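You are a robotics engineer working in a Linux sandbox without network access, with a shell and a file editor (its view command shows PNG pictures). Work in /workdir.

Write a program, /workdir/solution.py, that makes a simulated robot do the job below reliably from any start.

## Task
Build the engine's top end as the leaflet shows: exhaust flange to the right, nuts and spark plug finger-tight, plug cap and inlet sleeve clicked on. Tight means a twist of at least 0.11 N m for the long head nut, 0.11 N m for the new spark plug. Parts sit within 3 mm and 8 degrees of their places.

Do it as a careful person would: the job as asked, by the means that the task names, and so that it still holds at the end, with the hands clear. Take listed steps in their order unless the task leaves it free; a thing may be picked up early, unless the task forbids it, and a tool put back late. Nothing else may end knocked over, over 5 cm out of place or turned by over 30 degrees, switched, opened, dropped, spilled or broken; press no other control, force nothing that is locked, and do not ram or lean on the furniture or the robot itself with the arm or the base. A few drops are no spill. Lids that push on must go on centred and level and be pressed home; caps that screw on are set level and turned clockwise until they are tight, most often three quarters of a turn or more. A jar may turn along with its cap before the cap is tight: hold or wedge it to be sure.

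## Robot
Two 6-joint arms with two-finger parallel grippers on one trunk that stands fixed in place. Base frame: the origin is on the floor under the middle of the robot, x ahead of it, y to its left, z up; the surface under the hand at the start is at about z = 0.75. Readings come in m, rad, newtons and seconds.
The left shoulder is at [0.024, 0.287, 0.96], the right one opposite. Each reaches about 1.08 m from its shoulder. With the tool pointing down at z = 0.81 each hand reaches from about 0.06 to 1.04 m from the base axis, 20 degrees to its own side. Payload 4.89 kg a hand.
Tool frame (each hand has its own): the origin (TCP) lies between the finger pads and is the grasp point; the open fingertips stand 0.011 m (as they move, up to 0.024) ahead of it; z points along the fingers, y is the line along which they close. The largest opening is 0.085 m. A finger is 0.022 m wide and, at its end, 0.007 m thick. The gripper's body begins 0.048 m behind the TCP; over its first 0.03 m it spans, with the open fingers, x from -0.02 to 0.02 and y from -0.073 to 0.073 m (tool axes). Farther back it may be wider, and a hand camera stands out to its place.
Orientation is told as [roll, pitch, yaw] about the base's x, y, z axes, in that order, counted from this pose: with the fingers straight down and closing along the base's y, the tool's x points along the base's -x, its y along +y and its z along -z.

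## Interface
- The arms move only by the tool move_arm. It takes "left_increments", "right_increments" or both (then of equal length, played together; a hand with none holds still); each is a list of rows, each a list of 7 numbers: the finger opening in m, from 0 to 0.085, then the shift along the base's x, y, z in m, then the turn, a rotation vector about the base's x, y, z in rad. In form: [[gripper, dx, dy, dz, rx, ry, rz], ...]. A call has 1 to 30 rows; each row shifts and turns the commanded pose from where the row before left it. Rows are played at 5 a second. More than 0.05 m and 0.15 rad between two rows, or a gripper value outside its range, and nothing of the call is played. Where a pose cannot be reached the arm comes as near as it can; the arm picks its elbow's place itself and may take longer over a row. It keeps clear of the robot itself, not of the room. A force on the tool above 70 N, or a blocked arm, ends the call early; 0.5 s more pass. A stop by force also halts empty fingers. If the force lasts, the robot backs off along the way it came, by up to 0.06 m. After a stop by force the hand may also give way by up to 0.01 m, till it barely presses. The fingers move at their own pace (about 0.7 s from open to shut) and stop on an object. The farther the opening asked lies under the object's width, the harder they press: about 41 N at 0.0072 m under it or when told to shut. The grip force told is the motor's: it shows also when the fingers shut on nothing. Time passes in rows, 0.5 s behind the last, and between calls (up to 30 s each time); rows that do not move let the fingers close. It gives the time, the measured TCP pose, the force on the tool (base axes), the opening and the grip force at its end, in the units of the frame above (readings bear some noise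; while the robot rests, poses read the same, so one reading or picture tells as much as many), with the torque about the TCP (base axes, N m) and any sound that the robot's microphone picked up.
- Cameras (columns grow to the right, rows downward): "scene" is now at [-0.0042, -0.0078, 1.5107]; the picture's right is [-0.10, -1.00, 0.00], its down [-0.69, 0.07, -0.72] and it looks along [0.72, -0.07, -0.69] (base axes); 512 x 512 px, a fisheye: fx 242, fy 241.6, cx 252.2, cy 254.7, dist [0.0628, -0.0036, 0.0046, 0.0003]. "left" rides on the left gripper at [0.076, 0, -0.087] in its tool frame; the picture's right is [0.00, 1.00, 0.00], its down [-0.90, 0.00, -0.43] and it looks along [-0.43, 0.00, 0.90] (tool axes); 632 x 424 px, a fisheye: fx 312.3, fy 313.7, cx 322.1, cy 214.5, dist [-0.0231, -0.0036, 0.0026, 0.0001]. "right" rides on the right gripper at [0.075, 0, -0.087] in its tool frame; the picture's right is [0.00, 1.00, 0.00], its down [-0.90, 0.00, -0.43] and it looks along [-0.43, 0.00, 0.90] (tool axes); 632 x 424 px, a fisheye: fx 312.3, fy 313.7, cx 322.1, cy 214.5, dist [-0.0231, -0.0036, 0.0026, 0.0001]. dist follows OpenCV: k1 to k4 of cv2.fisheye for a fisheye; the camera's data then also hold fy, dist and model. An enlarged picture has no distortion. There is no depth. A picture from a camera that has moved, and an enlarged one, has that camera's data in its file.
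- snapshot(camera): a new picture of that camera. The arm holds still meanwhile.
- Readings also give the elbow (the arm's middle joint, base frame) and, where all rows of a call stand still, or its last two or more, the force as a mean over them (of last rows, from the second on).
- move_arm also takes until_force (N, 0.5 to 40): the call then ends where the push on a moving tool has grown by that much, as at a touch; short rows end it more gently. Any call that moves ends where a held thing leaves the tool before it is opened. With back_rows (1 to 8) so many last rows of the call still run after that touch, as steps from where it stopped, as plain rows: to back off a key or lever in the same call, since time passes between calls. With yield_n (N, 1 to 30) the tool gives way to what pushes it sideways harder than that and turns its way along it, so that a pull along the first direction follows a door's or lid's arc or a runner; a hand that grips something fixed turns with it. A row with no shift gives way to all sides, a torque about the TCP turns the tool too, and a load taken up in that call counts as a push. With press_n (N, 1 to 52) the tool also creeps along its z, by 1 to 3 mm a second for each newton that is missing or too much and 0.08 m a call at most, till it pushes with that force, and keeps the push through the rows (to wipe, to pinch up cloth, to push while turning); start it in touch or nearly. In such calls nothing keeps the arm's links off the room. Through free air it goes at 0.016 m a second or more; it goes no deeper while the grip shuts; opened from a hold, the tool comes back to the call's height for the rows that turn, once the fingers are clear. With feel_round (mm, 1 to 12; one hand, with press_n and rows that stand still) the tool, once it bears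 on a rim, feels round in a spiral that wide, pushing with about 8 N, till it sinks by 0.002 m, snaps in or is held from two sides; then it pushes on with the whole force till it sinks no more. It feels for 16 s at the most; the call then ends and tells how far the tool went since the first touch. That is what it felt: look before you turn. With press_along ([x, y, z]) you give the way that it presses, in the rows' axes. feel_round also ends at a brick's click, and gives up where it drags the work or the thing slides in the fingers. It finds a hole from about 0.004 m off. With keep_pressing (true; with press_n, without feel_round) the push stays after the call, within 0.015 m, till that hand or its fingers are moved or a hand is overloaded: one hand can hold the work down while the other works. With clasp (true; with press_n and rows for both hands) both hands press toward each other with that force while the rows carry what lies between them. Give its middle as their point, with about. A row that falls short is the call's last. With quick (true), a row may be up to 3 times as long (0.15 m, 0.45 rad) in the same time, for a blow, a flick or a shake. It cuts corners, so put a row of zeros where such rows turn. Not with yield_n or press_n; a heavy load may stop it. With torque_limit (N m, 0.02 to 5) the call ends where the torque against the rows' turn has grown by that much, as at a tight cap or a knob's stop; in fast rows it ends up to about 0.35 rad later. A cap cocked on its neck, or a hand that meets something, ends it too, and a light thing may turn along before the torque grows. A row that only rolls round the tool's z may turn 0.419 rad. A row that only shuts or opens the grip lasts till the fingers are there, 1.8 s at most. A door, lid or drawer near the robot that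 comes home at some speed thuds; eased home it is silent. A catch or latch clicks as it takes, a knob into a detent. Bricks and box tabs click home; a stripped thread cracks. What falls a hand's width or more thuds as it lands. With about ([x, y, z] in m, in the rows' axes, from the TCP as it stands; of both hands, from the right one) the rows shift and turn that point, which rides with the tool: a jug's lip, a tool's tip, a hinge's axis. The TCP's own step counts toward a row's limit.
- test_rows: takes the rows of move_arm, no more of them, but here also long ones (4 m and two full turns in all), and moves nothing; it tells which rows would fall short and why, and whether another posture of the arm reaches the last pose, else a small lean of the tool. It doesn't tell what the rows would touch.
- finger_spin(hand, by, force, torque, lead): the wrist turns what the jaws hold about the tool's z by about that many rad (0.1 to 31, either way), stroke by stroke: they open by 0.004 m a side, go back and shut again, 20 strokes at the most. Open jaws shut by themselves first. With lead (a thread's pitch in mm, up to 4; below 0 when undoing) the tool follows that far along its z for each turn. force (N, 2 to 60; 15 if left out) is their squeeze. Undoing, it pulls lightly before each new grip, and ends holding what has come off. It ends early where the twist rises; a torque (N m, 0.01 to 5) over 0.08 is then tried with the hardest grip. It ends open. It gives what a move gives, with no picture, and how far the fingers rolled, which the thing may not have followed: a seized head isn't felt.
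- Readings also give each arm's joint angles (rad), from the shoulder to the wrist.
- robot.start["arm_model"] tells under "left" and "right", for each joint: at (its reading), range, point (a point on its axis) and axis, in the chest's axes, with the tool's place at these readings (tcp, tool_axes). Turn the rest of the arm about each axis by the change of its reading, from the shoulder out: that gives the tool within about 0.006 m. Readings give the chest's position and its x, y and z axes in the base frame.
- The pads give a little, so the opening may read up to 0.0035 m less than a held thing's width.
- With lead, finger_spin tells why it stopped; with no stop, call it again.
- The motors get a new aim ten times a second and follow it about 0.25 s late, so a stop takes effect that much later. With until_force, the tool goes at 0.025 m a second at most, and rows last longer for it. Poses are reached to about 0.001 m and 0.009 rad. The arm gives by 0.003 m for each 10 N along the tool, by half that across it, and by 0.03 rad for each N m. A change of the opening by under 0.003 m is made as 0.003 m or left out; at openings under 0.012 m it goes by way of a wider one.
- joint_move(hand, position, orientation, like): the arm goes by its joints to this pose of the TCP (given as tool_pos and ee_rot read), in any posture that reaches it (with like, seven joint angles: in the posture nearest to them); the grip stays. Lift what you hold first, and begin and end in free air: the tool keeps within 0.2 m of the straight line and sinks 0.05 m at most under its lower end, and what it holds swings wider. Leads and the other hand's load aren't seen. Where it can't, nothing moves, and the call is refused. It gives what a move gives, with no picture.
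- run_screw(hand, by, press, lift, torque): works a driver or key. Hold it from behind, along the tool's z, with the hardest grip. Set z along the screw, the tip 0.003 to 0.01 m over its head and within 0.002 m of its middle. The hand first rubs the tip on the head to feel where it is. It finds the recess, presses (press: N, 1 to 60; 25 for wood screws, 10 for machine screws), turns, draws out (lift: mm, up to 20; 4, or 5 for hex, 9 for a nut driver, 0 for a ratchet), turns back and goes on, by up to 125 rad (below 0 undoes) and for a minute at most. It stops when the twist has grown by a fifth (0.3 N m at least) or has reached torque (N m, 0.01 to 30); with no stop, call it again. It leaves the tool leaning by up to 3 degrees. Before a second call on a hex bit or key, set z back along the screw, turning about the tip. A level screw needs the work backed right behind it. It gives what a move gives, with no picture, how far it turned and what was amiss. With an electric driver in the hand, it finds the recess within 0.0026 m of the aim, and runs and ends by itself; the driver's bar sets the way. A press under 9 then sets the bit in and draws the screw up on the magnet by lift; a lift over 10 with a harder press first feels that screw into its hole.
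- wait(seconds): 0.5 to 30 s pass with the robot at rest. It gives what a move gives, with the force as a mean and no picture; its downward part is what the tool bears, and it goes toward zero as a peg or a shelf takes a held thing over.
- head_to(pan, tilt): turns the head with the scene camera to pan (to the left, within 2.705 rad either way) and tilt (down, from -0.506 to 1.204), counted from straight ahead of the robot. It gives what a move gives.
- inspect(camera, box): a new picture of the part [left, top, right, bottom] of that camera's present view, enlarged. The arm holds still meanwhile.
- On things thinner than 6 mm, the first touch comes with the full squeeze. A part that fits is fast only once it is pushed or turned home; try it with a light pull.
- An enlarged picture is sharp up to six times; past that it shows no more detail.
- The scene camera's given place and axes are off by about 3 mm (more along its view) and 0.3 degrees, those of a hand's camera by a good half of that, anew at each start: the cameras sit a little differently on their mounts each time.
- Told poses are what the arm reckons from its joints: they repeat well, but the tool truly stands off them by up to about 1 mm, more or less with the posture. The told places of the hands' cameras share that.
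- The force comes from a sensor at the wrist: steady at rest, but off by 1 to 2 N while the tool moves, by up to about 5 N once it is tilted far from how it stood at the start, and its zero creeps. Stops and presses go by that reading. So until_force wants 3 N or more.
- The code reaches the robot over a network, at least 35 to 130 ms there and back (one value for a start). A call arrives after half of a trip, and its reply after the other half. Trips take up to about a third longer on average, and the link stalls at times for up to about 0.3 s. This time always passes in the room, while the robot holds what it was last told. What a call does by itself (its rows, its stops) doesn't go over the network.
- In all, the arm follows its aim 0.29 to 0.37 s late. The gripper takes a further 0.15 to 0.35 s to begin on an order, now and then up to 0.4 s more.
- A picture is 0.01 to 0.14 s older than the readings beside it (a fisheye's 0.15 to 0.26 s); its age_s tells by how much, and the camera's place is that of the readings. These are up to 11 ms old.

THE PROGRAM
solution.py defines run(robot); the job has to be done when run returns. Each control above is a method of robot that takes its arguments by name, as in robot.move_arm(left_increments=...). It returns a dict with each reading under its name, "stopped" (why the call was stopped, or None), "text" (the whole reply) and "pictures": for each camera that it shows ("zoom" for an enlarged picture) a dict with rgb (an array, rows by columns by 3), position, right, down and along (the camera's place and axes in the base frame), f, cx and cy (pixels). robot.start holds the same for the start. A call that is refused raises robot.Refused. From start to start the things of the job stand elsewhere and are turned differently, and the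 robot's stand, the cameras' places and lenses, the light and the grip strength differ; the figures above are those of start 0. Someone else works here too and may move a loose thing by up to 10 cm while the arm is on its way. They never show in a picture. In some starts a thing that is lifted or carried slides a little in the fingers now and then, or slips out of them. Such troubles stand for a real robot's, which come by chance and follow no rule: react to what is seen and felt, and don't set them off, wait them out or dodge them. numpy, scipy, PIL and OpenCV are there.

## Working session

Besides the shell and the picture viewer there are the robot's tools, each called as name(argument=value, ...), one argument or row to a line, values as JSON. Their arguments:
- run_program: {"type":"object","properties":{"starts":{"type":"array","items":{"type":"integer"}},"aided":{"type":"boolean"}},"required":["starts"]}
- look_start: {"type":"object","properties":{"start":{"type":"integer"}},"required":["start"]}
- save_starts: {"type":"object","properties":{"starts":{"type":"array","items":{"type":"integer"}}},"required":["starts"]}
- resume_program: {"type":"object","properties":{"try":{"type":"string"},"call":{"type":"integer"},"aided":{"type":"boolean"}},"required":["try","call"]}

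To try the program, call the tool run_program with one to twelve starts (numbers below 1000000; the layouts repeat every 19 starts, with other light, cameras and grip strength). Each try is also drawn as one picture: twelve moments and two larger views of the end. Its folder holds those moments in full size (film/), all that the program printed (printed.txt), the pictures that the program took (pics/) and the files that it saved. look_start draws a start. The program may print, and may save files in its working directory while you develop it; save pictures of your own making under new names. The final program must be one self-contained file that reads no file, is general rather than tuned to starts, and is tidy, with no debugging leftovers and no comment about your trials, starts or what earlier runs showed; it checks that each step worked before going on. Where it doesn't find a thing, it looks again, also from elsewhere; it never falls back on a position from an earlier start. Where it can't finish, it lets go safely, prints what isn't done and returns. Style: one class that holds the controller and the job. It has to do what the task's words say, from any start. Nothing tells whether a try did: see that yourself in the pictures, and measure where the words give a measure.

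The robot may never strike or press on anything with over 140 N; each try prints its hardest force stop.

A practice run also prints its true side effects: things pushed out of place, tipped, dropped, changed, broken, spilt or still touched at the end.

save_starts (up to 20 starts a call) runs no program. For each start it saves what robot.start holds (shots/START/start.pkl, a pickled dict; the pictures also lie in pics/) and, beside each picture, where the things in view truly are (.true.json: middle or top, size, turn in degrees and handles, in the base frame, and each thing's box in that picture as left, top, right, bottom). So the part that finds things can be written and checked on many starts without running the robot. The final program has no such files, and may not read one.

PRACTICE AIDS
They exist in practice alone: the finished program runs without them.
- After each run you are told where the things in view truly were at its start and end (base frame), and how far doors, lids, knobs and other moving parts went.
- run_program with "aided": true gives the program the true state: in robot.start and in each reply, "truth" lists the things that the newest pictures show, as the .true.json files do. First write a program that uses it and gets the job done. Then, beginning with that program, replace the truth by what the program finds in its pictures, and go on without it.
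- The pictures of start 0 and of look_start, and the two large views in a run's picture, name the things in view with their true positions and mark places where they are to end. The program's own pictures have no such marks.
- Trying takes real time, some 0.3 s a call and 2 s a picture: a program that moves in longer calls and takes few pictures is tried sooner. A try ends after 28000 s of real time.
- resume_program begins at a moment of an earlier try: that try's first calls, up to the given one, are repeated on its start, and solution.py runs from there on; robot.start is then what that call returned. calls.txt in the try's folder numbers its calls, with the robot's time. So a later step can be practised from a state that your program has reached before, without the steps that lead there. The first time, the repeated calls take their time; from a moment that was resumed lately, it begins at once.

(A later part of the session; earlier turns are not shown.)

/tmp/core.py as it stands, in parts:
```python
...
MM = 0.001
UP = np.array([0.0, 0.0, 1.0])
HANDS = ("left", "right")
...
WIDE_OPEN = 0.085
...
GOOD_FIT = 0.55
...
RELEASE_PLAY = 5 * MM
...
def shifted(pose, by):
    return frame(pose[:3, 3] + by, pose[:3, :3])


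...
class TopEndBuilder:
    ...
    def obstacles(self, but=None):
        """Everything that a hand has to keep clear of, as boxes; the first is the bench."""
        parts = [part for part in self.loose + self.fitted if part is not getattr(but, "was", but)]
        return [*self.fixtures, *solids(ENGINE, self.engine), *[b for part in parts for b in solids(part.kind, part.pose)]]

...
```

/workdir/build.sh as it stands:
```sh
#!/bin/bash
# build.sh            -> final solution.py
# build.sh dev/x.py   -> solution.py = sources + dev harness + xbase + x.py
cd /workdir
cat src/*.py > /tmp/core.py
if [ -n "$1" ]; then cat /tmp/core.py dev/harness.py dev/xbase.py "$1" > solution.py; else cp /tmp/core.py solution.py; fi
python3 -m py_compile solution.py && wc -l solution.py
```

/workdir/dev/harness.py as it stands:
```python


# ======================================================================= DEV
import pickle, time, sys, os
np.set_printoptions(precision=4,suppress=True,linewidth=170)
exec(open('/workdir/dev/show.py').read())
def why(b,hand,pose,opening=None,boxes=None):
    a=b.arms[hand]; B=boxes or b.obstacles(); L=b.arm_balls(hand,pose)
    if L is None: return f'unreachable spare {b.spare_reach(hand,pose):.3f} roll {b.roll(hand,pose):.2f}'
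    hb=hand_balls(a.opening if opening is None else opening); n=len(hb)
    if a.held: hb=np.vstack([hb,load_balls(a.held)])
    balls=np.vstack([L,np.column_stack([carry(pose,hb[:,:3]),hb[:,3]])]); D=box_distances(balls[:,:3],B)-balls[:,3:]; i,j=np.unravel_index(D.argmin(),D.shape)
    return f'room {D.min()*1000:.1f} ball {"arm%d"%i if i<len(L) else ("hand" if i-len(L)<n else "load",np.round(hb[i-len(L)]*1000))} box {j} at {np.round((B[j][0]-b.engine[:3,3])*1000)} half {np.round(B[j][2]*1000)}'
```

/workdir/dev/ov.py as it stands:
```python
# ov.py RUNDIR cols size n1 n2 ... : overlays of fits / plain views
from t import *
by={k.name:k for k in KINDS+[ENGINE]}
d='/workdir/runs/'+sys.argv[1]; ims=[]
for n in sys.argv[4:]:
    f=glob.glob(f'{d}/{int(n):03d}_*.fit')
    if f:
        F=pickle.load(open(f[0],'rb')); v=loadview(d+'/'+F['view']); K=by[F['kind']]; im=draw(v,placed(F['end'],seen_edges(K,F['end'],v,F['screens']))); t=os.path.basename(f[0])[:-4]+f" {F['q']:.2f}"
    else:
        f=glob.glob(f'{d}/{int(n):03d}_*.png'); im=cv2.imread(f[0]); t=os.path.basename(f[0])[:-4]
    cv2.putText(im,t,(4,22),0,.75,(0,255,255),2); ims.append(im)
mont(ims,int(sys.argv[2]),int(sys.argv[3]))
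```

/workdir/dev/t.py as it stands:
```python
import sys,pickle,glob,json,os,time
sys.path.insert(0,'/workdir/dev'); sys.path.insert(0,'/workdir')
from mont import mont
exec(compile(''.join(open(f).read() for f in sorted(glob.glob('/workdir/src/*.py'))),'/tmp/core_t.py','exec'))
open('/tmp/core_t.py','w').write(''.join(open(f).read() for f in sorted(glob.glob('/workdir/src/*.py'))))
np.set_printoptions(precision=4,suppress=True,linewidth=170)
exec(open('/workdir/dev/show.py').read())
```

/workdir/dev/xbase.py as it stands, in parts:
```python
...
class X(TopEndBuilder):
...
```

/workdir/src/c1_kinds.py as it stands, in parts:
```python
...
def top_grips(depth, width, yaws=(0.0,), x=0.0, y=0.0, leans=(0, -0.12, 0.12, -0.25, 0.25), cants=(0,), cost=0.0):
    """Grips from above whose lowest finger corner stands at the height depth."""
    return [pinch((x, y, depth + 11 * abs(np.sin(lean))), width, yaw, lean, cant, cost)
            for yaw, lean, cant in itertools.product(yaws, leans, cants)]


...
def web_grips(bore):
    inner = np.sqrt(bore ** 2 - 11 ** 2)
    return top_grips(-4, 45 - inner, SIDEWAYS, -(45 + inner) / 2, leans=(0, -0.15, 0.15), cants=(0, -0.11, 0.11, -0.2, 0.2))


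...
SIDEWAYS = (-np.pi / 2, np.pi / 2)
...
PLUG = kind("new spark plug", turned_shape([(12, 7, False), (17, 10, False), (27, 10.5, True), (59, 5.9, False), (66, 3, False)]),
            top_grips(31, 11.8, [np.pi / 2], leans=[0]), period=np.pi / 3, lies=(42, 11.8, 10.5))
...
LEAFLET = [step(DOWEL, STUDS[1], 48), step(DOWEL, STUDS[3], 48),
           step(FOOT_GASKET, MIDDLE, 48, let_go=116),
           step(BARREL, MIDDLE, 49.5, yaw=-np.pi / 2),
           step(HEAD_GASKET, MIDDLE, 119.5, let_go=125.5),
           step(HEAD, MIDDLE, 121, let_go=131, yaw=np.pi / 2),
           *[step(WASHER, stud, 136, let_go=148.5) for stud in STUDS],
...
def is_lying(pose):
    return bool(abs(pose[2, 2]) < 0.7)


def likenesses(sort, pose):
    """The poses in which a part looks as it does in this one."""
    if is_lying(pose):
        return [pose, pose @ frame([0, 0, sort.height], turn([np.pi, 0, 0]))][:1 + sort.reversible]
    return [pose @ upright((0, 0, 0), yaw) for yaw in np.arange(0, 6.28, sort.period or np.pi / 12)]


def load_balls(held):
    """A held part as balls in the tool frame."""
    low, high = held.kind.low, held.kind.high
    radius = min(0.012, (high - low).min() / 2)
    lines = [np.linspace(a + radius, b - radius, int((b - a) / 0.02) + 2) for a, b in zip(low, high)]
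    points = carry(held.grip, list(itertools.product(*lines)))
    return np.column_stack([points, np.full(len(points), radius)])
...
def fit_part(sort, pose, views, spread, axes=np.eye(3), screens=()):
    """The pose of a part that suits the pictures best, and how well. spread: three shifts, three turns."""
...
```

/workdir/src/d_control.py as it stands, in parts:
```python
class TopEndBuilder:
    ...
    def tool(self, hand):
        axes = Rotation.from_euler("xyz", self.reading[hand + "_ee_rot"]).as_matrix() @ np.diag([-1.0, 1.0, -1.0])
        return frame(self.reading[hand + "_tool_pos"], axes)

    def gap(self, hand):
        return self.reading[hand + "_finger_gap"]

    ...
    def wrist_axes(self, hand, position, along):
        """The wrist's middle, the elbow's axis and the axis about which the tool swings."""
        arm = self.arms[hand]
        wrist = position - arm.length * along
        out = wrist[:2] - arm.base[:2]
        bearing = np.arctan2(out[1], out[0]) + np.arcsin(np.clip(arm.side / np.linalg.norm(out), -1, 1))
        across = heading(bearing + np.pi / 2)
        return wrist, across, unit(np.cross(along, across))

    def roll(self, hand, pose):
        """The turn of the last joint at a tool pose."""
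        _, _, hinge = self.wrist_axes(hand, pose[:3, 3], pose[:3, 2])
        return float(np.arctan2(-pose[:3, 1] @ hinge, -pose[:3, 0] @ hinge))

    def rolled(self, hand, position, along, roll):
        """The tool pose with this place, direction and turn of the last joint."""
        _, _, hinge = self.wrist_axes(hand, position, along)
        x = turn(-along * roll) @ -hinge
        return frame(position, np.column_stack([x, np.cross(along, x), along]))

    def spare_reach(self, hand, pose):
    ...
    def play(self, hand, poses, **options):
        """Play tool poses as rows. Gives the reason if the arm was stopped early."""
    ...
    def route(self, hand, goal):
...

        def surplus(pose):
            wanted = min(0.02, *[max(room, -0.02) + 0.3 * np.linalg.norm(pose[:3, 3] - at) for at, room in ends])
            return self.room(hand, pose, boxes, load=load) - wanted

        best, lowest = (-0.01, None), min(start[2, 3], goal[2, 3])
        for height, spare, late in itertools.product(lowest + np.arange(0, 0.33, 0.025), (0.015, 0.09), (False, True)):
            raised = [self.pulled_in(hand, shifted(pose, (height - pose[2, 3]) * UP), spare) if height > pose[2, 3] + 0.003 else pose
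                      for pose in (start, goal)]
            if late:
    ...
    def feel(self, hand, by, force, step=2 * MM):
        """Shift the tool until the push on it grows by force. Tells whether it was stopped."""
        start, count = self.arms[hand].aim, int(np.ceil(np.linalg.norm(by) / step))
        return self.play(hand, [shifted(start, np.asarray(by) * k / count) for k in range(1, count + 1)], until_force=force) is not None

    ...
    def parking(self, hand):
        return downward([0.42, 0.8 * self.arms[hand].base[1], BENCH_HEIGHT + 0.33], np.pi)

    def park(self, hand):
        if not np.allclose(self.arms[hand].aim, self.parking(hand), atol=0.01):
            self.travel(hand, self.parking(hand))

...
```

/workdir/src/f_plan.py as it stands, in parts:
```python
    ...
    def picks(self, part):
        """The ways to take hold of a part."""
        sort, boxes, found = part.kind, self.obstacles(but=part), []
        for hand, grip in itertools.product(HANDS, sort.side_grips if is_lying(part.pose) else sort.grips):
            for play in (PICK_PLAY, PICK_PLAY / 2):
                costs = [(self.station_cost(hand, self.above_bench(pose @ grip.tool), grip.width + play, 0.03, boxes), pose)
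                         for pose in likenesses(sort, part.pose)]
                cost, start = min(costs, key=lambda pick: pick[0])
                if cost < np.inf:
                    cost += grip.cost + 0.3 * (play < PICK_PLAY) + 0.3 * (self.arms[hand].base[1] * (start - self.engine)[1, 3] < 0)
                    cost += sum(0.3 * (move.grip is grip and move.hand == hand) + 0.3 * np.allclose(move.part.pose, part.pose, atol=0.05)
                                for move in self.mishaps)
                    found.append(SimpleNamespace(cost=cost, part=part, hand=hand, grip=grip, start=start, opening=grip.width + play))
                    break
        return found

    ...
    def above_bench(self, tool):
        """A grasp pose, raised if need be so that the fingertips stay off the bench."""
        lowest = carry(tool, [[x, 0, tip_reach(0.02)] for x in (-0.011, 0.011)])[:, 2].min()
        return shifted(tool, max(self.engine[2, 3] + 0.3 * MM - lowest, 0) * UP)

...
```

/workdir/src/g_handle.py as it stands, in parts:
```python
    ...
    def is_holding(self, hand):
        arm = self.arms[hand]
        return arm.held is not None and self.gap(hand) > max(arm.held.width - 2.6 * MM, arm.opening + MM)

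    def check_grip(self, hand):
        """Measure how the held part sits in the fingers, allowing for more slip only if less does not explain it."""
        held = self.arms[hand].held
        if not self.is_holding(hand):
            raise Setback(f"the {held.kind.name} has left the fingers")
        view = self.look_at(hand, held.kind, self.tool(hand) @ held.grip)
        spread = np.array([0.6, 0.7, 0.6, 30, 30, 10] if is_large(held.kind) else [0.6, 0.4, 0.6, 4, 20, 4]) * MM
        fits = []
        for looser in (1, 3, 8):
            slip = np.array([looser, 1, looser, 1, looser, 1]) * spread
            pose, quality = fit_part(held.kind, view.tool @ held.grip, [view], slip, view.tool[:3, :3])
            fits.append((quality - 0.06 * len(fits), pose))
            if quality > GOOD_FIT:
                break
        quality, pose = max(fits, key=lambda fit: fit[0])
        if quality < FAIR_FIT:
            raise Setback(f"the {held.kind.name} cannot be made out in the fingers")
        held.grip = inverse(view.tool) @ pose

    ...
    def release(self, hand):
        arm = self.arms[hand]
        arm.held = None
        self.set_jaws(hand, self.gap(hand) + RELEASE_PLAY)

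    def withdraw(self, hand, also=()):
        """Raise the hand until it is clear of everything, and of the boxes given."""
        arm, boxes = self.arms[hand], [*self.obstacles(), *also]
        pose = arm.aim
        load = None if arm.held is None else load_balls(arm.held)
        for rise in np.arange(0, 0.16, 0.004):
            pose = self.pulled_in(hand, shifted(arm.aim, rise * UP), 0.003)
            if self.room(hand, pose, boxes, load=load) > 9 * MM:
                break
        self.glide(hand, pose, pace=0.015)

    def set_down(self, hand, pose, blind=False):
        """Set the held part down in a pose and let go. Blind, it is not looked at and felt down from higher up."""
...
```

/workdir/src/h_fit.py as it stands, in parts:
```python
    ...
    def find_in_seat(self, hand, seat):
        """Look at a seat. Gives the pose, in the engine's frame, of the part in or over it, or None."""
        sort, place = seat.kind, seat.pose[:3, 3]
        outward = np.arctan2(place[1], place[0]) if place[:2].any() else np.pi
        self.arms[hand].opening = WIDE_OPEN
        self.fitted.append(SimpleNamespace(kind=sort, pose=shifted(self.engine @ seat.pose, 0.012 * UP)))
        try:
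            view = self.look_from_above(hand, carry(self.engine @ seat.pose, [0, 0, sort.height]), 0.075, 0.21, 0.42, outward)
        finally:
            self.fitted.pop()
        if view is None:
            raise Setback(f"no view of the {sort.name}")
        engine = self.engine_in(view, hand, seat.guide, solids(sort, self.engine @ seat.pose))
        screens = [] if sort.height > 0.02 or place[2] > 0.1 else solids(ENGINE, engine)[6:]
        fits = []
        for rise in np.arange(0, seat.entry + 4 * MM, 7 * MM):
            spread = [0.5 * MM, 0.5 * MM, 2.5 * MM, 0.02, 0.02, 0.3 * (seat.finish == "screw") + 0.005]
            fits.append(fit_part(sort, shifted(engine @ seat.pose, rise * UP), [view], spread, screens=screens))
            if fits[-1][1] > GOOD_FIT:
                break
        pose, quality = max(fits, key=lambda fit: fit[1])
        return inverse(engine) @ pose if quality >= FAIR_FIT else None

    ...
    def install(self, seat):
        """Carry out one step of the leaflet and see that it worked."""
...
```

run_program(
  starts=[0],
)

```text
start 0: the program ran to its end; ended at 548 s after 243 calls; force stops 0; side effects: none; picture: runs/020_start0/film.png
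truly, at the start (base frame, m): green foot gasket middle [0.805, 0.265, 0.763], turned -90.0 degrees; cylinder barrel middle [0.687, 0.119, 0.785], turned -142.0 degrees; copper head gasket middle [0.682, 0.265, 0.763], turned -90.0 degrees; cylinder head middle [0.855, 0.105, 0.765], turned 160.0 degrees; hollow dowel middle [0.664, -0.312, 0.758], turned -89.0 degrees; hollow dowel middle [0.685, -0.345, 0.758], turned 71.0 degrees; head washer middle [0.743, -0.218, 0.763], turned -90.0 degrees; head washer middle [0.651, -0.218, 0.763], turned -90.0 degrees; head washer middle [0.697, -0.218, 0.763], turned -90.0 degrees; head washer middle [0.789, -0.218, 0.763], turned -90.0 degrees; long head nut middle [0.622, -0.158, 0.756], turned 84.0 degrees; long head nut middle [0.646, -0.271, 0.756], turned 130.0 degrees; long head nut middle [0.85, -0.34, 0.756], turned 0.0 degrees; long head nut middle [0.819, -0.275, 0.756], turned 53.0 degrees; new spark plug middle [0.683, -0.541, 0.76], turned -117.0 degrees; red plug cap middle [0.788, -0.367, 0.76], turned -49.0 degrees
truly, at the end (base frame, m): green foot gasket middle [0.782, 0.3, 0.761], turned -83.0 degrees; cylinder barrel middle [0.687, 0.119, 0.785], turned -142.0 degrees; copper head gasket middle [0.682, 0.265, 0.763], turned -90.0 degrees; cylinder head middle [0.855, 0.105, 0.765], turned 160.0 degrees; hollow dowel middle [0.807, -0.102, 0.806], turned -148.0 degrees; hollow dowel middle [0.742, -0.037, 0.806], turned -178.0 degrees; head washer middle [0.743, -0.218, 0.763], turned -90.0 degrees; head washer middle [0.651, -0.218, 0.763], turned -90.0 degrees; head washer middle [0.697, -0.218, 0.763], turned -90.0 degrees; head washer middle [0.789, -0.218, 0.763], turned -90.0 degrees;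 long head nut middle [0.622, -0.158, 0.756], turned 84.0 degrees; long head nut middle [0.646, -0.271, 0.756], turned 130.0 degrees; long head nut middle [0.85, -0.34, 0.756], turned 0.0 degrees; long head nut middle [0.819, -0.275, 0.756], turned 53.0 degrees; new spark plug middle [0.683, -0.541, 0.76], turned -117.0 degrees; red plug cap middle [0.788, -0.367, 0.76], turned -49.0 degrees
tcp [ 13.6 312.4  33.1] F [-0.7 -0.7  0.5] gap 27.2/0.1 
 465.3 #197 l jaws 14.8: tcp [ 13.6 312.4  33.3] F [-0.6 -0.8  0.7] gap 17.6/17.9 
    fit 069_gasket_check_grip q 0.76 d [-0.5  0.9 -0. ] t [-0.1  0.4  0.9]
TRAVEL FAIL room 9.9 ball arm3 box 9 at [208. 980. 375.] half [ 242.  520. 1125.] -> room 32.2 ball ('load', array([43., 62.,  7.,  1.])) box 19 at [33. 32. 77.] half [ 4.  4. 76.]
Trying again: no clear way for the left hand.
 478.4 #204 l until_force=3: tcp [ 13.9 312.4  33.5] part [ 13.9 346.4  12.6] F [-0.7 -0.8  0.7] gap 17.6/17.7 stopped in row 25 (left hand): FORCE
 481.5 #206 l jaws 22.6: tcp [ 14.  312.6  34.5] F [-1.  -0.9  0.2] gap 22.4/0.1 
    stock 070 at [ 13. 346.] + -
    fit 071_gasket_measure q 0.79 d [-0.9 -0.7  0.3] t [ 0. -0. -2.]
  pick green foot gasket left at [ 14.4 346.8  13.1] lean 9 w 18/27 cost 1.2 -> seat
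    fit 072_gasket_measure q 0.90 d [ 0.  -0.2 -0.1] t [ 0. -0. -0.]
 497.1 #216 l until_force=6: tcp [  7.3 382.1  33.3] F [ 0.1 -0.5  0.8] gap 26.8/0.1 
 499.9 #218 l jaws 14.8: tcp [  7.4 382.1  33.5] F [ 0.  -0.5  1. ] gap 17.6/17.9 
    fit 073_gasket_check_grip q 0.84 d [ 0.1 -0.2  0.5] t [-0.1  0.1 -0.3]
TRAVEL FAIL room 3.7 ball ('hand', array([ -5.,  64., -70.,  11.])) box 9 at [208. 980. 375.] half [ 242.  520. 1125.] -> room 32.3 ball ('load', array([44., -9., 14.,  1.])) box 19 at [33. 32. 77.] half [ 4.  4. 76.]
Trying again: no clear way for the left hand.
TRAVEL FAIL room 3.7 ball ('hand', array([ -5.,  64., -70.,  11.])) box 9 at [208. 980. 375.] half [ 242.  520. 1125.] -> room 3.3 ball ('hand', array([ -5.,  64., -70.,  11.])) box 9 at [208. 980. 375.] half [ 242.  520. 1125.]
While putting it back: no clear way for the left hand.
 510.0 #223 l jaws 22.6: tcp [  7.6 382.3 217.9] F [-0.9 -0.8  1.3] gap 22.4/0.1 heard: thud
    stock 074 at [-80. 330.] + gasket[8, 370]2.2 -
    stock 075 at [  8. 370.] + gasket[11, 370]2.4 -
    fit 076_gasket_measure q 0.27 d [-0.3 -1.2  0.2] t [-0.   0.  -3.3]
Trying again: the green foot gasket is not as it was seen.
    stock 077 at [  8. 368.] + -
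    fit 078_gasket_measure q 0.26 d [-1.5 -0.4 -0. ] t [-0.  -0.  -0.8]
Trying again: the green foot gasket is not as it was seen.
Stopped: the green foot gasket could not be fitted.
Not done: green foot gasket, cylinder barrel, copper head gasket, cylinder head, head washer, head washer, head washer, head washer, long head nut, long head nut, long head nut, long head nut, new spark plug, red plug cap, inlet sleeve.
```

```bash
cd /workdir; sed -n '13,200p' runs/020_start0/printed.txt | cut -c1-300
```

```text
STATE n0 call 38 clock 108.5
===== 0 hollow dowel
    stock 011 at [ -89. -275.] + -
    fit 012_dowel_measure q 0.92 d [-0.2  0.6 -0.1] t [-0.  0. -0.]
  pick hollow dowel right at [ -89.1 -275.4    7.9] lean 26 w 12/20 cost 0.8 -> seat
    fit 013_dowel_measure q 0.94 d [-0.5  0.1 -0.1] t [ 0.  0. -0.]
 129.0 #46 r until_force=6: tcp [ -79.8 -277.8   29.9] F [-0.2 -0.2  0.7] gap 20.4/0.0 
 131.9 #48 r jaws -0.5: tcp [ -79.8 -277.8   29.9] F [ 0.  -0.3  0.6] gap 11.6/40.7 
    fit 014_dowel_check_grip q 0.81 d [-0.5  0.1 -0.3] t [0.  0.3 0. ]
    fit 015_engine_engine_in q 0.83 d [ 0.5  0.4 -0. ] t [ 0. -0. -0.]
    fit 016_dowel_check_grip q 0.83 d [-0.3 -0.  -0.1] t [-0.   0.2 -0. ]
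 148.9 #58 r settled [-0.2 -0.1  0.4]: tcp [-34.4  41.5 186. ] part [-32.1  32.9 155.9] F [-0.2  0.  -0.5] gap 11.6/41.1 
 151.4 #59 r until_force=5: tcp [-34.3  41.4 165.1] part [-32.   32.7 135.1] F [-0.5  0.5  0.5] gap 11.6/40.9 stopped in row 10 (right hand): FORCE
 163.1 #60 r press_n=8 feel_round=3: tcp [-34.5  40.7  84.9] part [-32.1  32.3  54.8] F [-0.6  0.9 -0.8] gap 11.6/40.9 the right tool went since the first touch: [-0.0002, -0.0006, -0.0803]
 165.4 #61 r until_force=5: tcp [-34.8  40.8  78.1] part [-32.3  32.4  48. ] F [0.  0.  0.3] gap 11.6/40.6 stopped in row 7 (right hand): FORCE
    fit 017_dowel_check_grip q 0.54 d [-0.3 -0.  -0.2] t [-0.   0.2 -0. ]
    fit 018_dowel_check_grip q 0.54 d [-0.3 -0.1 -0.2] t [-0.   0.2 -0. ]
    fit 019_dowel_check_grip q 0.54 d [-0.4 -0.1 -0.1] t [-0. -0. -0.]
 167.4 #63 r jaws 16.6: tcp [-34.8  40.8  78.1] F [-0.4  0.2 -0.7] gap 16.4/0.0 
    fit 020_engine_engine_in q 0.82 d [-0.  -0.9  0. ] t [ 0. -0.  0.]
    fit 021_dowel_find_in_seat q 0.73 d [-0.1 -0.  -0.6] t [ 0.  -0.1 -0. ]
  SEAT hollow dowel (array([-0.1, -0. , -0.6]), np.float64(0.1))
STATE n1 call 67 clock 178.7
===== 1 hollow dowel
    stock 022 at [-110. -242.] + -
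    fit 023_dowel_measure q 0.94 d [-0.1 -0.3 -0. ] t [0. 0. 0.]
  pick hollow dowel right at [-110.5 -242.7    8. ] lean 26 w 12/20 cost 0.8 -> seat
    fit 024_dowel_measure q 0.87 d [-0.3  0.1 -0.1] t [0. 0. 0.]
 192.9 #74 r until_force=6: tcp [-100.4 -246.    29. ] F [-0.1 -0.8  0.7] gap 20.4/0.1 
 196.0 #76 r jaws -0.5: tcp [-100.5 -246.    29.1] F [-0.1 -0.6  0.7] gap 11.6/41.0 
    fit 025_dowel_check_grip q 0.87 d [-0.5 -0.3 -0.3] t [-0.   0.3 -0. ]
    fit 026_engine_engine_in q 0.79 d [-0.2 -0.3 -0. ] t [0. 0. 0.]
    fit 027_dowel_check_grip q 0.84 d [-0.1 -0.1 -0.1] t [-0.   0.1 -0. ]
 209.5 #85 r settled [-0.   0.4  0.6]: tcp [ 34.7 -42.  185.3] part [ 32.5 -32.4 156.1] F [0.5 0.3 0.7] gap 11.6/40.7 
 212.8 #86 r until_force=5: tcp [ 35.3 -42.8 153.1] part [ 33.1 -33.2 123.9] F [ 1.6 -1.1  0.1] gap 11.6/40.4 stopped in row 13 (right hand): FORCE
 225.5 #87 r press_n=8 feel_round=3: tcp [ 35.3 -42.9  77.3] part [ 33.2 -33.2  48.1] F [ 0.9 -3.5  8. ] gap 11.6/40.6 
    fit 028_dowel_check_grip q 0.47 d [-0.  -0.1  0. ] t [-0.  0. -0.]
    fit 029_dowel_check_grip q 0.49 d [-0.1 -0.1  0.1] t [-0.  0. -0.]
    fit 030_dowel_check_grip q 0.52 d [-0.5 -0.1  1. ] t [-0.   0.3 -0. ]
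 227.9 #89 r jaws 16.6: tcp [ 35.4 -43.   77.3] F [ 0.6 -0.2  0.6] gap 16.4/0.1 
    fit 031_engine_engine_in q 0.80 d [0.1 0.8 0.1] t [-0. -0.  0.]
    fit 032_dowel_find_in_seat q 0.52 d [-0.2 -0.1  1.1] t [ 0.1 -0.2 -0. ]
    fit 033_dowel_find_in_seat q 0.38 d [ 0.3 -0.1 -2.7] t [ 0.1  0.2 -0. ]
    fit 034_dowel_find_in_seat q 0.15 d [ 0.  -0.1 -0.5] t [0. 0. 0.]
    fit 035_dowel_find_in_seat q 0.08 d [-0.  -0.  -0.3] t [ 0. -0. -0.]
    fit 036_dowel_find_in_seat q 0.21 d [ 0.  -0.  -0.6] t [0. 0. 0.]
    fit 037_dowel_find_in_seat q 0.17 d [-0.   0.   0.5] t [-0. -0.  0.]
    fit 038_dowel_find_in_seat q 0.15 d [ 0.1 -0.  -0.7] t [ 0.   0.1 -0. ]
    fit 039_dowel_find_in_seat q 0.16 d [-0.  -0.   0.2] t [ 0. -0.  0.]
    fit 040_dowel_find_in_seat q 0.08 d [-0.  -0.  -0.2] t [ 0. -0.  0.]
    fit 041_dowel_find_in_seat q 0.34 d [-0.  -0.   0.1] t [ 0. -0.  0.]
    fit 042_dowel_find_in_seat q 0.56 d [-0.2  0.2  4. ] t [-0.2 -0.2 -0. ]
  SEAT hollow dowel (array([-0.1,  0.1, 74. ]), np.float64(0.2))
 255.9 #96 r until_force=6: tcp [ 35.6 -44.  147.3] F [ 0.8 -0.1  1.1] gap 20.8/0.1 
 257.9 #97 r jaws -0.5: tcp [ 36.1 -44.5 147.2] F [ 3.4 -0.5  0.7] gap 7.6/40.4 
 259.1 #98 r until_force=5: tcp [ 36.1 -44.5 147.2] part [ 32.4 -32.4 122. ] F [ 0.9 -0.7  2. ] gap 7.6/40.8 stopped in row 3 (right hand): FORCE
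 276.4 #99 r press_n=8 feel_round=3: tcp [ 35.5 -43.4 146.1] part [ 32.1 -31.1 120.9] F [-15.   -5.9  15.2] gap 8.0/40.6 the right tool went since the first touch: [-0.0007, 0.0013, -0.0011]
 279.0 #100 r jaws 13.0: tcp [ 35.4 -43.4 146. ] F [ 0.9 -0.2  1.2] gap 12.4/0.0 
    fit 043_engine_engine_in q 0.75 d [0.1 0.9 0. ] t [ 0. -0.  0.]
    fit 044_dowel_find_in_seat q 0.65 d [0.  0.2 0.9] t [-0.1  0.   0. ]
  SEAT hollow dowel (array([0. , 0.1, 0.9]), np.float64(0.1))
STATE n2 call 104 clock 291.5
===== 2 green foot gasket
    stock 045 at [ 32. 334.] + -
    fit 046_gasket_measure q 1.00 d [-1.2 -0.5 -0.3] t [-0.  -0.  -0.1]
  pick green foot gasket left at [ 28.8 335.5  12.4] lean 6 w 18/27 cost 0.7 -> seat
    fit 047_gasket_measure q 0.93 d [1.2 0.4 0.2] t [ 0. -0.  0.]
 316.0 #113 l until_force=6: tcp [ -8.6 336.2  31.8] F [-0.3 -0.7  1. ] gap 26.8/0.1 
 319.1 #115 l jaws 14.8: tcp [ -8.6 336.2  32. ] F [-0.3 -0.6  1. ] gap 18.0/17.7 
    fit 048_gasket_check_grip q 0.88 d [-0.1  0.2 -0.1] t [ 0.3 -0.3 -1.5]
 323.6 #118 l : tcp [ -9.  336.3 207.2] part [ 29.4 336.1 187. ] F [ 0.  -0.9  0. ] gap 15.2/0.1 stopped in row 8 (left hand): the held thing left the tool
Trying again: the left arm stopped in row 8 (left hand): the held thing left the tool; the commanded pose is now the measured one.
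 326.5 #120 l jaws 20.2: tcp [ -9.  336.3 207. ] F [-0.1 -1.2  0.1] gap 20.4/0.0 
    stock 049 at [-80. 330.] + gasket[22, 342]2.6 -
    stock 050 at [ 22. 342.] + -
    fit 051_gasket_measure q 0.79 d [-1.1 -0.5  0.4] t [-0.  -0.   1.6]
  pick green foot gasket left at [ 21.  341.5  13.1] lean 11 w 18/27 cost 0.8 -> seat
    fit 052_gasket_measure q 0.97 d [ 0.  -0.3 -0.3] t [-0. -0.  0.]
 348.7 #132 l until_force=6: tcp [ 15.1 303.2  34.1] F [ 0.1 -0.8  0.6] gap 27.2/0.1 
 351.9 #134 l jaws 14.8: tcp [ 15.3 305.2  34.4] F [-0.5  5.   3.1] gap 17.2/17.1 
    fit 053_gasket_check_grip q 0.19 d [ 0.2  1.  -0.2] t [-1.1  0.   0.4]
    fit 054_gasket_check_grip q 0.29 d [-0.5  1.  -2.1] t [-1.1 -4.3  0. ]
    fit 055_gasket_check_grip q 0.33 d [ 5.   0.4 -6. ] t [ 3.3  0.2 -0.3]
Trying again: the green foot gasket cannot be made out in the fingers.
 369.8 #141 l until_force=3: tcp [ 15.8 305.6  34.3] part [ 21.5 341.5  11.9] F [-0.1 -0.3  1. ] gap 17.2/16.5 stopped in row 26 (left hand): FORCE
 372.9 #143 l jaws 22.2: tcp [ 15.1 305.3  35. ] F [-0.1 -0.7  0.5] gap 22.0/0.0 
    stock 056 at [ 21. 341.] + -
    fit 057_gasket_measure q 0.81 d [-1.4 -0.1  0.4] t [ 0. -0.  1.]
  pick green foot gasket left at [ 17.6 345.1  13.1] lean 9 w 18/27 cost 1.2 -> seat
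    fit 058_gasket_measure q 0.95 d [-0.  -0.1 -0.3] t [-0. -0.  0.]
 388.1 #153 l until_force=6: tcp [ 14.2 308.2  33.5] F [-0.1 -1.   0.5] gap 26.4/0.0 
 391.2 #155 l jaws 14.8: tcp [ 14.3 308.2  33.6] F [-0.2 -1.   0.5] gap 17.6/18.6 
    fit 059_gasket_check_grip q 0.93 d [ 0.1 -0.3  0.1] t [-0.2 -0.1 -0.3]
TRAVEL FAIL room 2.1 ball arm3 box 9 at [208. 980. 375.] half [ 242.  520. 1125.] -> room 32.2 ball ('load', array([43., 10., 15.,  1.])) box 21 at [-33. -32.  77.] half [ 4.  4. 76.]
Trying again: no clear way for the left hand.
 409.6 #162 l until_force=3: tcp [ 14.2 308.   33.8] part [ 17.3 344.6  12.1] F [ 0.1 -0.8  1.4] gap 17.6/18.3 stopped in row 26 (left hand): FORCE
 412.7 #164 l jaws 22.6: tcp [ 14.3 308.2  34.9] F [-0.4 -0.9  0.5] gap 22.8/0.1 
    stock 060 at [ 18. 345.] + -
    fit 061_gasket_measure q 0.79 d [-0.7 -0.3  0.4] t [ 0.  -0.   1.2]
  pick green foot gasket left at [ 16.9 344.7  13.1] lean 14 w 18/27 cost 1.5 -> seat
    fit 062_gasket_measure q 0.98 d [ 0.1 -0.2 -0.1] t [-0. -0.  0.]
 427.7 #174 l until_force=6: tcp [ 13.9 303.8  33.1] F [ 0.1 -1.2  0.9] gap 27.2/0.2 
 430.6 #176 l jaws 14.8: tcp [ 13.9 303.9  33.4] F [ 0.1 -0.8  0.6] gap 17.2/19.4 
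    fit 063_gasket_check_grip q 0.19 d [0.7 0.3 0.3] t [-0.5 -2.7 -0. ]
    fit 064_gasket_check_grip q 0.35 d [ 3.   0.5 -1. ] t [ 0.5 -1.2 -0.1]
    fit 065_gasket_check_grip q 0.37 d [ 3.4  0.3 -1.6] t [ 0.8 -0.7 -0.1]
Trying again: the green foot gasket cannot be made out in the fingers.
 443.9 #183 l until_force=3: tcp [ 13.7 303.9  33.1] part [ 16.8 344.6  12.1] F [ 0.4 -1.6  1.3] gap 17.2/20.1 stopped in row 26 (left hand): FORCE
 447.0 #185 l jaws 22.2: tcp [ 14. 304.  34.] F [ 0.  -1.4  0.7] gap 22.0/0.1 
    stock 066 at [ 17. 344.] + -
    fit 067_gasket_measure q 0.83 d [-1.9 -0.9  0.4] t [ 0.  -0.  -1.2]
  pick green foot gasket left at [ 13.1 345.6  13.2] lean 11 w 18/27 cost 0.9 -> seat
    fit 068_gasket_measure q 0.93 d [ 0.2 -0.1  0.1] t [-0. -0. -0.]
 462.2 #195 l until_force=6: tcp [ 13.6 312.4  33.1] F [-0.7 -0.7  0.5] gap 27.2/0.1 
 465.3 #197 l jaws 14.8: tcp [ 13.6 312.4  33.3] F [-0.6 -0.8  0.7] gap 17.6/17.9 
    fit 069_gasket_check_grip q 0.76 d [-0.5  0.9 -0. ] t [-0.1  0.4  0.9]
TRAVEL FAIL room 9.9 ball arm3 box 9 at [208. 980. 375.] half [ 242.  520. 1125.] -> room 32.2 ball ('load', array([43., 62.,  7.,  1.])) box 19 at [33. 32. 77.] half [ 4.  4. 76.]
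Trying again: no clear way for the left hand.
 478.4 #204 l until_force=3: tcp [ 13.9 312.4  33.5] part [ 13.9 346.4  12.6] F [-0.7 -0.8  0.7] gap 17.6/17.7 stopped in row 25 (left hand): FORCE
 481.5 #206 l jaws 22.6: tcp [ 14.  312.6  34.5] F [-1.  -0.9  0.2] gap 22.4/0.1 
    stock 070 at [ 13. 346.] + -
    fit 071_gasket_measure q 0.79 d [-0.9 -0.7  0.3] t [ 0. -0. -2.]
  pick green foot gasket left at [ 14.4 346.8  13.1] lean 9 w 18/27 cost 1.2 -> seat
    fit 072_gasket_measure q 0.90 d [ 0.  -0.2 -0.1] t [ 0. -0. -0.]
 497.1 #216 l until_force=6: tcp [  7.3 382.1  33.3] F [ 0.1 -0.5  0.8] gap 26.8/0.1 
 499.9 #218 l jaws 14.8: tcp [  7.4 382.1  33.5] F [ 0.  -0.5  1. ] gap 17.6/17.9 
    fit 073_gasket_check_grip q 0.84 d [ 0.1 -0.2  0.5] t [-0.1  0.1 -0.3]
TRAVEL FAIL room 3.7 ball ('hand', array([ -5.,  64., -70.,  11.])) box 9 at [208. 980. 375.] half [ 242.  520. 1125.] -> room 32.3 ball ('load', array([44., -9., 14.,  1.])) box 19 at [33. 32. 77.] half [ 4.  4. 76.]
Trying again: no clear way for the left hand.
TRAVEL FAIL room 3.7 ball ('hand', array([ -5.,  64., -70.,  11.])) box 9 at [208. 980. 375.] half [ 242.  520. 1125.] -> room 3.3 ball ('hand', array([ -5.,  64., -70.,  11.])) box 9 at [208. 980. 375.] half [ 242.  520. 1125.]
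While putting it back: no clear way for the left hand.
 510.0 #223 l jaws 22.6: tcp [  7.6 382.3 217.9] F [-0.9 -0.8  1.3] gap 22.4/0.1 heard: thud
    stock 074 at [-80. 330.] + gasket[8, 370]2.2 -
    stock 075 at [  8. 370.] + gasket[11, 370]2.4 -
    fit 076_gasket_measure q 0.27 d [-0.3 -1.2  0.2] t [-0.   0.  -3.3]
Trying again: the green foot gasket is not as it was seen.
    stock 077 at [  8. 368.] + -
    fit 078_gasket_measure q 0.26 d [-1.5 -0.4 -0. ] t [-0.  -0.  -0.8]
Trying again: the green foot gasket is not as it was seen.
Stopped: the green foot gasket could not be fitted.
Not done: green foot gasket, cylinder barrel, copper head gasket, cylinder head, head washer, head washer, head washer, head washer, long head nut, long head nut, long head nut, long head nut, new spark plug, red plug cap, inlet sleeve.
```

```bash
cd /workdir/dev && python3 ov.py 020_start0 3 520 21 32 42 53 59 76
```

```text
(no output)
```

View /tmp/m.png

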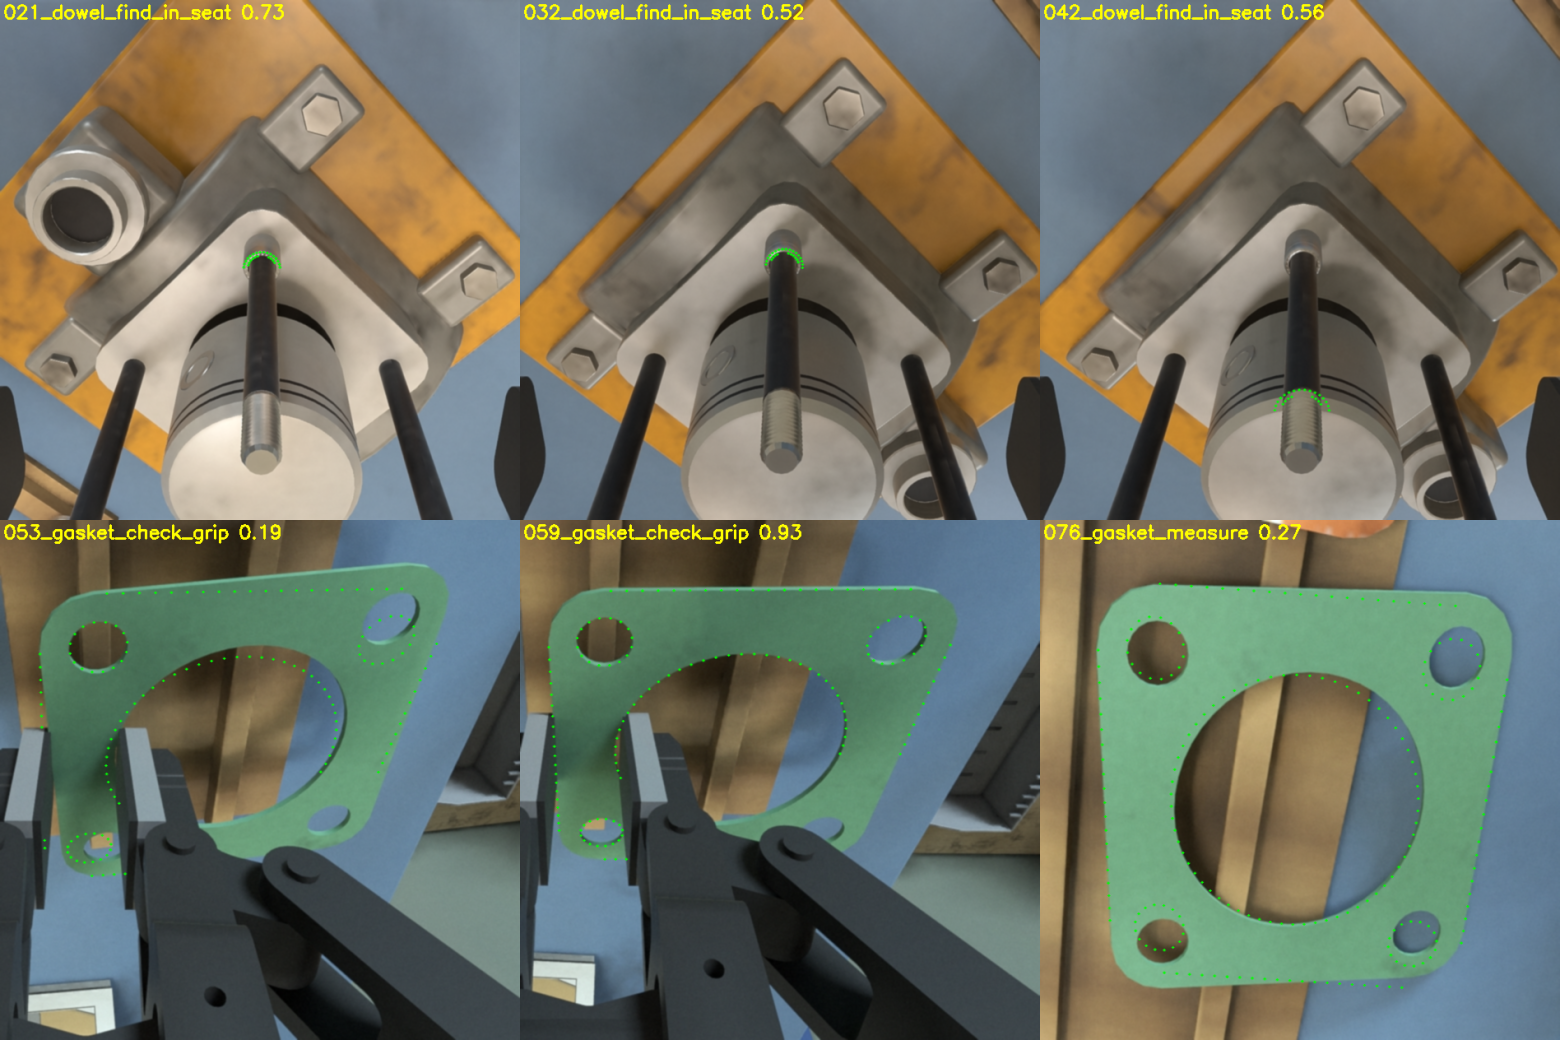

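```bash
cd /workdir && cat > /tmp/ed.py <<'E'
def sub(p,a,b,n=1):
    p='/workdir/'+p; s=open(p).read()
    assert s.count(a)>=1,(p,a)
    assert n==0 or s.count(a)==n,(p,a,s.count(a))
    open(p,'w').write(s.replace(a,b))
E
cp /tmp/ed.py dev/ed.py
cd dev && python3 - <<'E'
from ed import sub
sub('src/d_control.py','''        def surplus(pose):
            wanted = min(0.02, *[max(room, -0.02) + 0.3 * np.linalg.norm(pose[:3, 3] - at) for at, room in ends])
            return self.room(hand, pose, boxes, load=load) - wanted

        best, lowest = (-0.01, None), min(start[2, 3], goal[2, 3])''','''        def surplus(pose):
            if np.allclose(pose, start, atol=0.008):
                return 0.0
            wanted = min(0.02, *[max(room, -0.01) + 0.3 * np.linalg.norm(pose[:3, 3] - at) for at, room in ends])
            room = self.room(hand, pose, boxes, load=load)
            return room - wanted if room > min(2 * MM, *[room for _, room in ends]) - 2 * MM else -1.0

        best, lowest = (-0.03, None), min(start[2, 3], goal[2, 3])''')
sub('src/g_handle.py','''        arm, boxes = self.arms[hand], [*self.obstacles(), *also]
        pose = arm.aim
''','''        arm, boxes = self.arms[hand], [b for b in [*self.obstacles(), *also] if b[2][2] < 0.5]
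''')
sub('src/g_handle.py','"""Raise the hand until it is clear of everything, and of the boxes given."""','"""Raise the hand until it is clear of all that stands on the bench, and of the boxes given."""')
sub('src/g_handle.py','''        if is_lying(pose):
            sway = 0.07 * (sort is PLUG)
            pose, quality = fit_part(sort, pose, views, [0.4 * MM, slack, slack, 0.04, sway, sway], pose[:3, :3])
        else:
            pose, quality = fit_part(sort, pose, views, [slack, slack, 0.5 * MM, 0, 0, 0.04 * bool(sort.period)])
        if quality''','''        if is_lying(pose):
            sway = 0.07 * (sort is PLUG)
            pose, quality = fit_part(sort, pose, views, [0.4 * MM, slack, slack, 0.04, sway, sway], pose[:3, :3])
        else:
            twist = 0.04 * bool(sort.period)
            level = fit_part(sort, pose, views, [slack, slack, 0.5 * MM, 0, 0, twist])
            pose, quality = level
            if quality < GOOD_FIT and sort.height < 5 * MM:
                tilted = fit_part(sort, pose, views, [slack, slack, 2.5 * MM, 0.1, 0.1, twist])
                pose, quality = tilted if tilted[1] > quality + 0.15 else level
        if quality''')
sub('src/g_handle.py','''            slip = np.array([looser, 1, looser, 1, looser, 1]) * spread
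''','''            slip = np.power(looser, [1, 0.5, 1, 0.5, 1, 1]) * spread
''')
sub('src/c1_kinds.py','''    inner = np.sqrt(bore ** 2 - 11 ** 2)
    return top_grips(-4, 45 - inner, SIDEWAYS, -(45 + inner) / 2, leans=(0, -0.15, 0.15), cants=(0, -0.11, 0.11, -0.2, 0.2))
''','''    """Grips on a gasket's web, with one finger in the bore."""
    inner = np.sqrt(bore ** 2 - 11 ** 2)
    return [grip for aside in (0, -3, 3) for grip in
            top_grips(-4, 45 - inner, SIDEWAYS, -(45 + inner) / 2, aside, (0,) if aside else (0, -0.15, 0.15),
                      (0, -0.11, 0.11, -0.2, 0.2), abs(aside) / 3)]
''')
sub('src/f_plan.py','''                if cost < np.inf:
                    cost += grip.cost''','''                if cost < np.inf and self.room(hand, self.above_bench(start @ grip.tool), boxes[1:], grip.width) > -0.5 * MM:
                    cost += grip.cost''')
sub('src/h_fit.py','''            fits.append(fit_part(sort, shifted(engine @ seat.pose, rise * UP), [view], spread, screens=screens))
            if fits[-1][1] > GOOD_FIT:
                break
        pose, quality = max(fits, key=lambda fit: fit[1])
''','''            pose, quality = fit_part(sort, shifted(engine @ seat.pose, rise * UP), [view], spread, screens=screens)
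            fits.append((pose, quality - 0.2 * (rise > max(seat.let_go, 8 * MM) + 4 * MM)))
            if quality > GOOD_FIT:
                break
        pose, quality = max(fits, key=lambda fit: fit[1])
''')
sub('src/h_fit.py','''            arm = self.arms[hand]
            self.play(hand, [arm.aim] * 2)
            if arm.held is not None:
                self.last_seen = self.tool(hand)[:3, 3]
            if self.is_holding(hand) and not self.delivered:
                try:
                    self.withdraw(hand)
                    self.set_down(hand, arm.held.home, blind=True)
                    continue
                except Setback as trouble:
                    print(f"While putting it back: {trouble}.")
            if self.gap(hand) < WIDE_OPEN - RELEASE_PLAY:
                self.release(hand)
            self.withdraw(hand)
''','''            arm = self.arms[hand]
            if self.is_parked(hand):
                continue
            self.play(hand, [arm.aim] * 2)
            if arm.held is not None:
                self.last_seen = self.tool(hand)[:3, 3]
            if self.is_holding(hand) and not self.delivered:
                try:
                    self.withdraw(hand)
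                    self.set_down(hand, arm.held.home, blind=True)
                    continue
                except Setback as trouble:
                    print(f"While putting it back: {trouble}.")
                    if self.is_holding(hand):
                        self.feel(hand, (self.engine - arm.aim)[2, 3] * UP, 4, 4 * MM)
            self.release(hand)
            self.withdraw(hand)
''')
sub('src/d_control.py','''    def park(self, hand):
        if not np.allclose(self.arms[hand].aim, self.parking(hand), atol=0.01):
''','''    def is_parked(self, hand):
        return np.allclose(self.arms[hand].aim, self.parking(hand), atol=0.01)

    def park(self, hand):
        if not self.is_parked(hand):
''')
E
cd .. && cat > dev/res.py <<'E'
def run(robot):
    state=open('/workdir/dev/state.txt').read().strip()
    b=X(robot,'/workdir/runs/'+state+'.state'); b.prepare=lambda:None
    global LEAFLET
    full=LEAFLET
    try:
        for seat in full[len(b.fitted):]: b.install(seat)
    except (Setback,Unfinished) as e: print('STOPPED',e)
    for h in HANDS: b.park(h)
E
echo 020_start0/n2 > dev/state.txt; ./build.sh dev/res.py; sed -n '103,106p' runs/020_start0/calls.txt | cut -c1-200
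```

```text
1775 solution.py
103 291.5 s move_arm
104 291.6 s inspect
105 298.1 s move_arm
106 304.9 s move_arm
```

resume_program(
  try="020_start0",
  call=104,
)

```text
start 0: the program crashed; ended at 292 s after 0 calls; force stops 0; side effects: none; picture: runs/021_start0/film.png
truly, at the start (base frame, m): green foot gasket middle [0.805, 0.265, 0.763], turned -90.0 degrees; cylinder barrel middle [0.687, 0.119, 0.785], turned -142.0 degrees; copper head gasket middle [0.682, 0.265, 0.763], turned -90.0 degrees; cylinder head middle [0.855, 0.105, 0.765], turned 160.0 degrees; hollow dowel middle [0.664, -0.312, 0.758], turned -89.0 degrees; hollow dowel middle [0.685, -0.345, 0.758], turned 71.0 degrees; head washer middle [0.743, -0.218, 0.763], turned -90.0 degrees; head washer middle [0.651, -0.218, 0.763], turned -90.0 degrees; head washer middle [0.697, -0.218, 0.763], turned -90.0 degrees; head washer middle [0.789, -0.218, 0.763], turned -90.0 degrees; long head nut middle [0.622, -0.158, 0.756], turned 84.0 degrees; long head nut middle [0.646, -0.271, 0.756], turned 130.0 degrees; long head nut middle [0.85, -0.34, 0.756], turned 0.0 degrees; long head nut middle [0.819, -0.275, 0.756], turned 53.0 degrees; new spark plug middle [0.683, -0.541, 0.76], turned -117.0 degrees; red plug cap middle [0.788, -0.367, 0.76], turned -49.0 degrees
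truly, at the end (base frame, m): green foot gasket middle [0.805, 0.265, 0.763], turned -90.0 degrees; cylinder barrel middle [0.687, 0.119, 0.785], turned -142.0 degrees; copper head gasket middle [0.682, 0.265, 0.763], turned -90.0 degrees; cylinder head middle [0.855, 0.105, 0.765], turned 160.0 degrees; hollow dowel middle [0.807, -0.102, 0.806], turned -148.0 degrees; hollow dowel middle [0.742, -0.037, 0.806], turned -178.0 degrees; head washer middle [0.743, -0.218, 0.763], turned -90.0 degrees; head washer middle [0.651, -0.218, 0.763], turned -90.0 degrees; head washer middle [0.697, -0.218, 0.763], turned -90.0 degrees; head washer middle [0.789, -0.218, 0.763], turned -90.0 degrees; long head nut middle [0.622, -0.158, 0.756], turned 84.0 degrees; long head nut middle [0.646, -0.271, 0.756], turned 130.0 degrees; long head nut middle [0.85, -0.34, 0.756], turned 0.0 degrees; long head nut middle [0.819, -0.275, 0.756], turned 53.0 degrees; new spark plug middle [0.683, -0.541, 0.76], turned -117.0 degrees; red plug cap middle [0.788, -0.367, 0.76], turned -49.0 degrees
Traceback (most recent call last):
  File "solution.py", line 1773, in run
    for seat in full[len(b.fitted):]: b.install(seat)
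                                      ~~~~~~~~~^^^^^^
  File "solution.py", line 1764, in install
    s.save(f'n{len(s.fitted)}'); print('=====',len(s.fitted),seat.kind.name); super().install(seat)
    ~~~~~~^^^^^^^^^^^^^^^^^^^^^
  File "solution.py", line 1730, in save
    pickle.dump(st,open(name+'.state','wb')); print('STATE',name,'call',s.robot.n,'clock',s.reading['clock'])
    ~~~~~~~~~~~^^^^^^^^^^^^^^^^^^^^^^^^^^^^^
AttributeError: Can't get local object 'run.<locals>.<lambda>'
```

```bash
cd /workdir && cat > dev/res.py <<'E'
def run(robot):
    state=open('/workdir/dev/state.txt').read().strip()
    b=X(robot,'/workdir/runs/'+state+'.state')
    b.reading=b.robot.wait(seconds=0.5)
    try:
        for seat in LEAFLET[len(b.fitted):]: b.install(seat)
    except (Setback,Unfinished) as e: print('STOPPED',e)
    for h in HANDS: b.park(h)
E
./build.sh dev/res.py
```

```text
1774 solution.py
```

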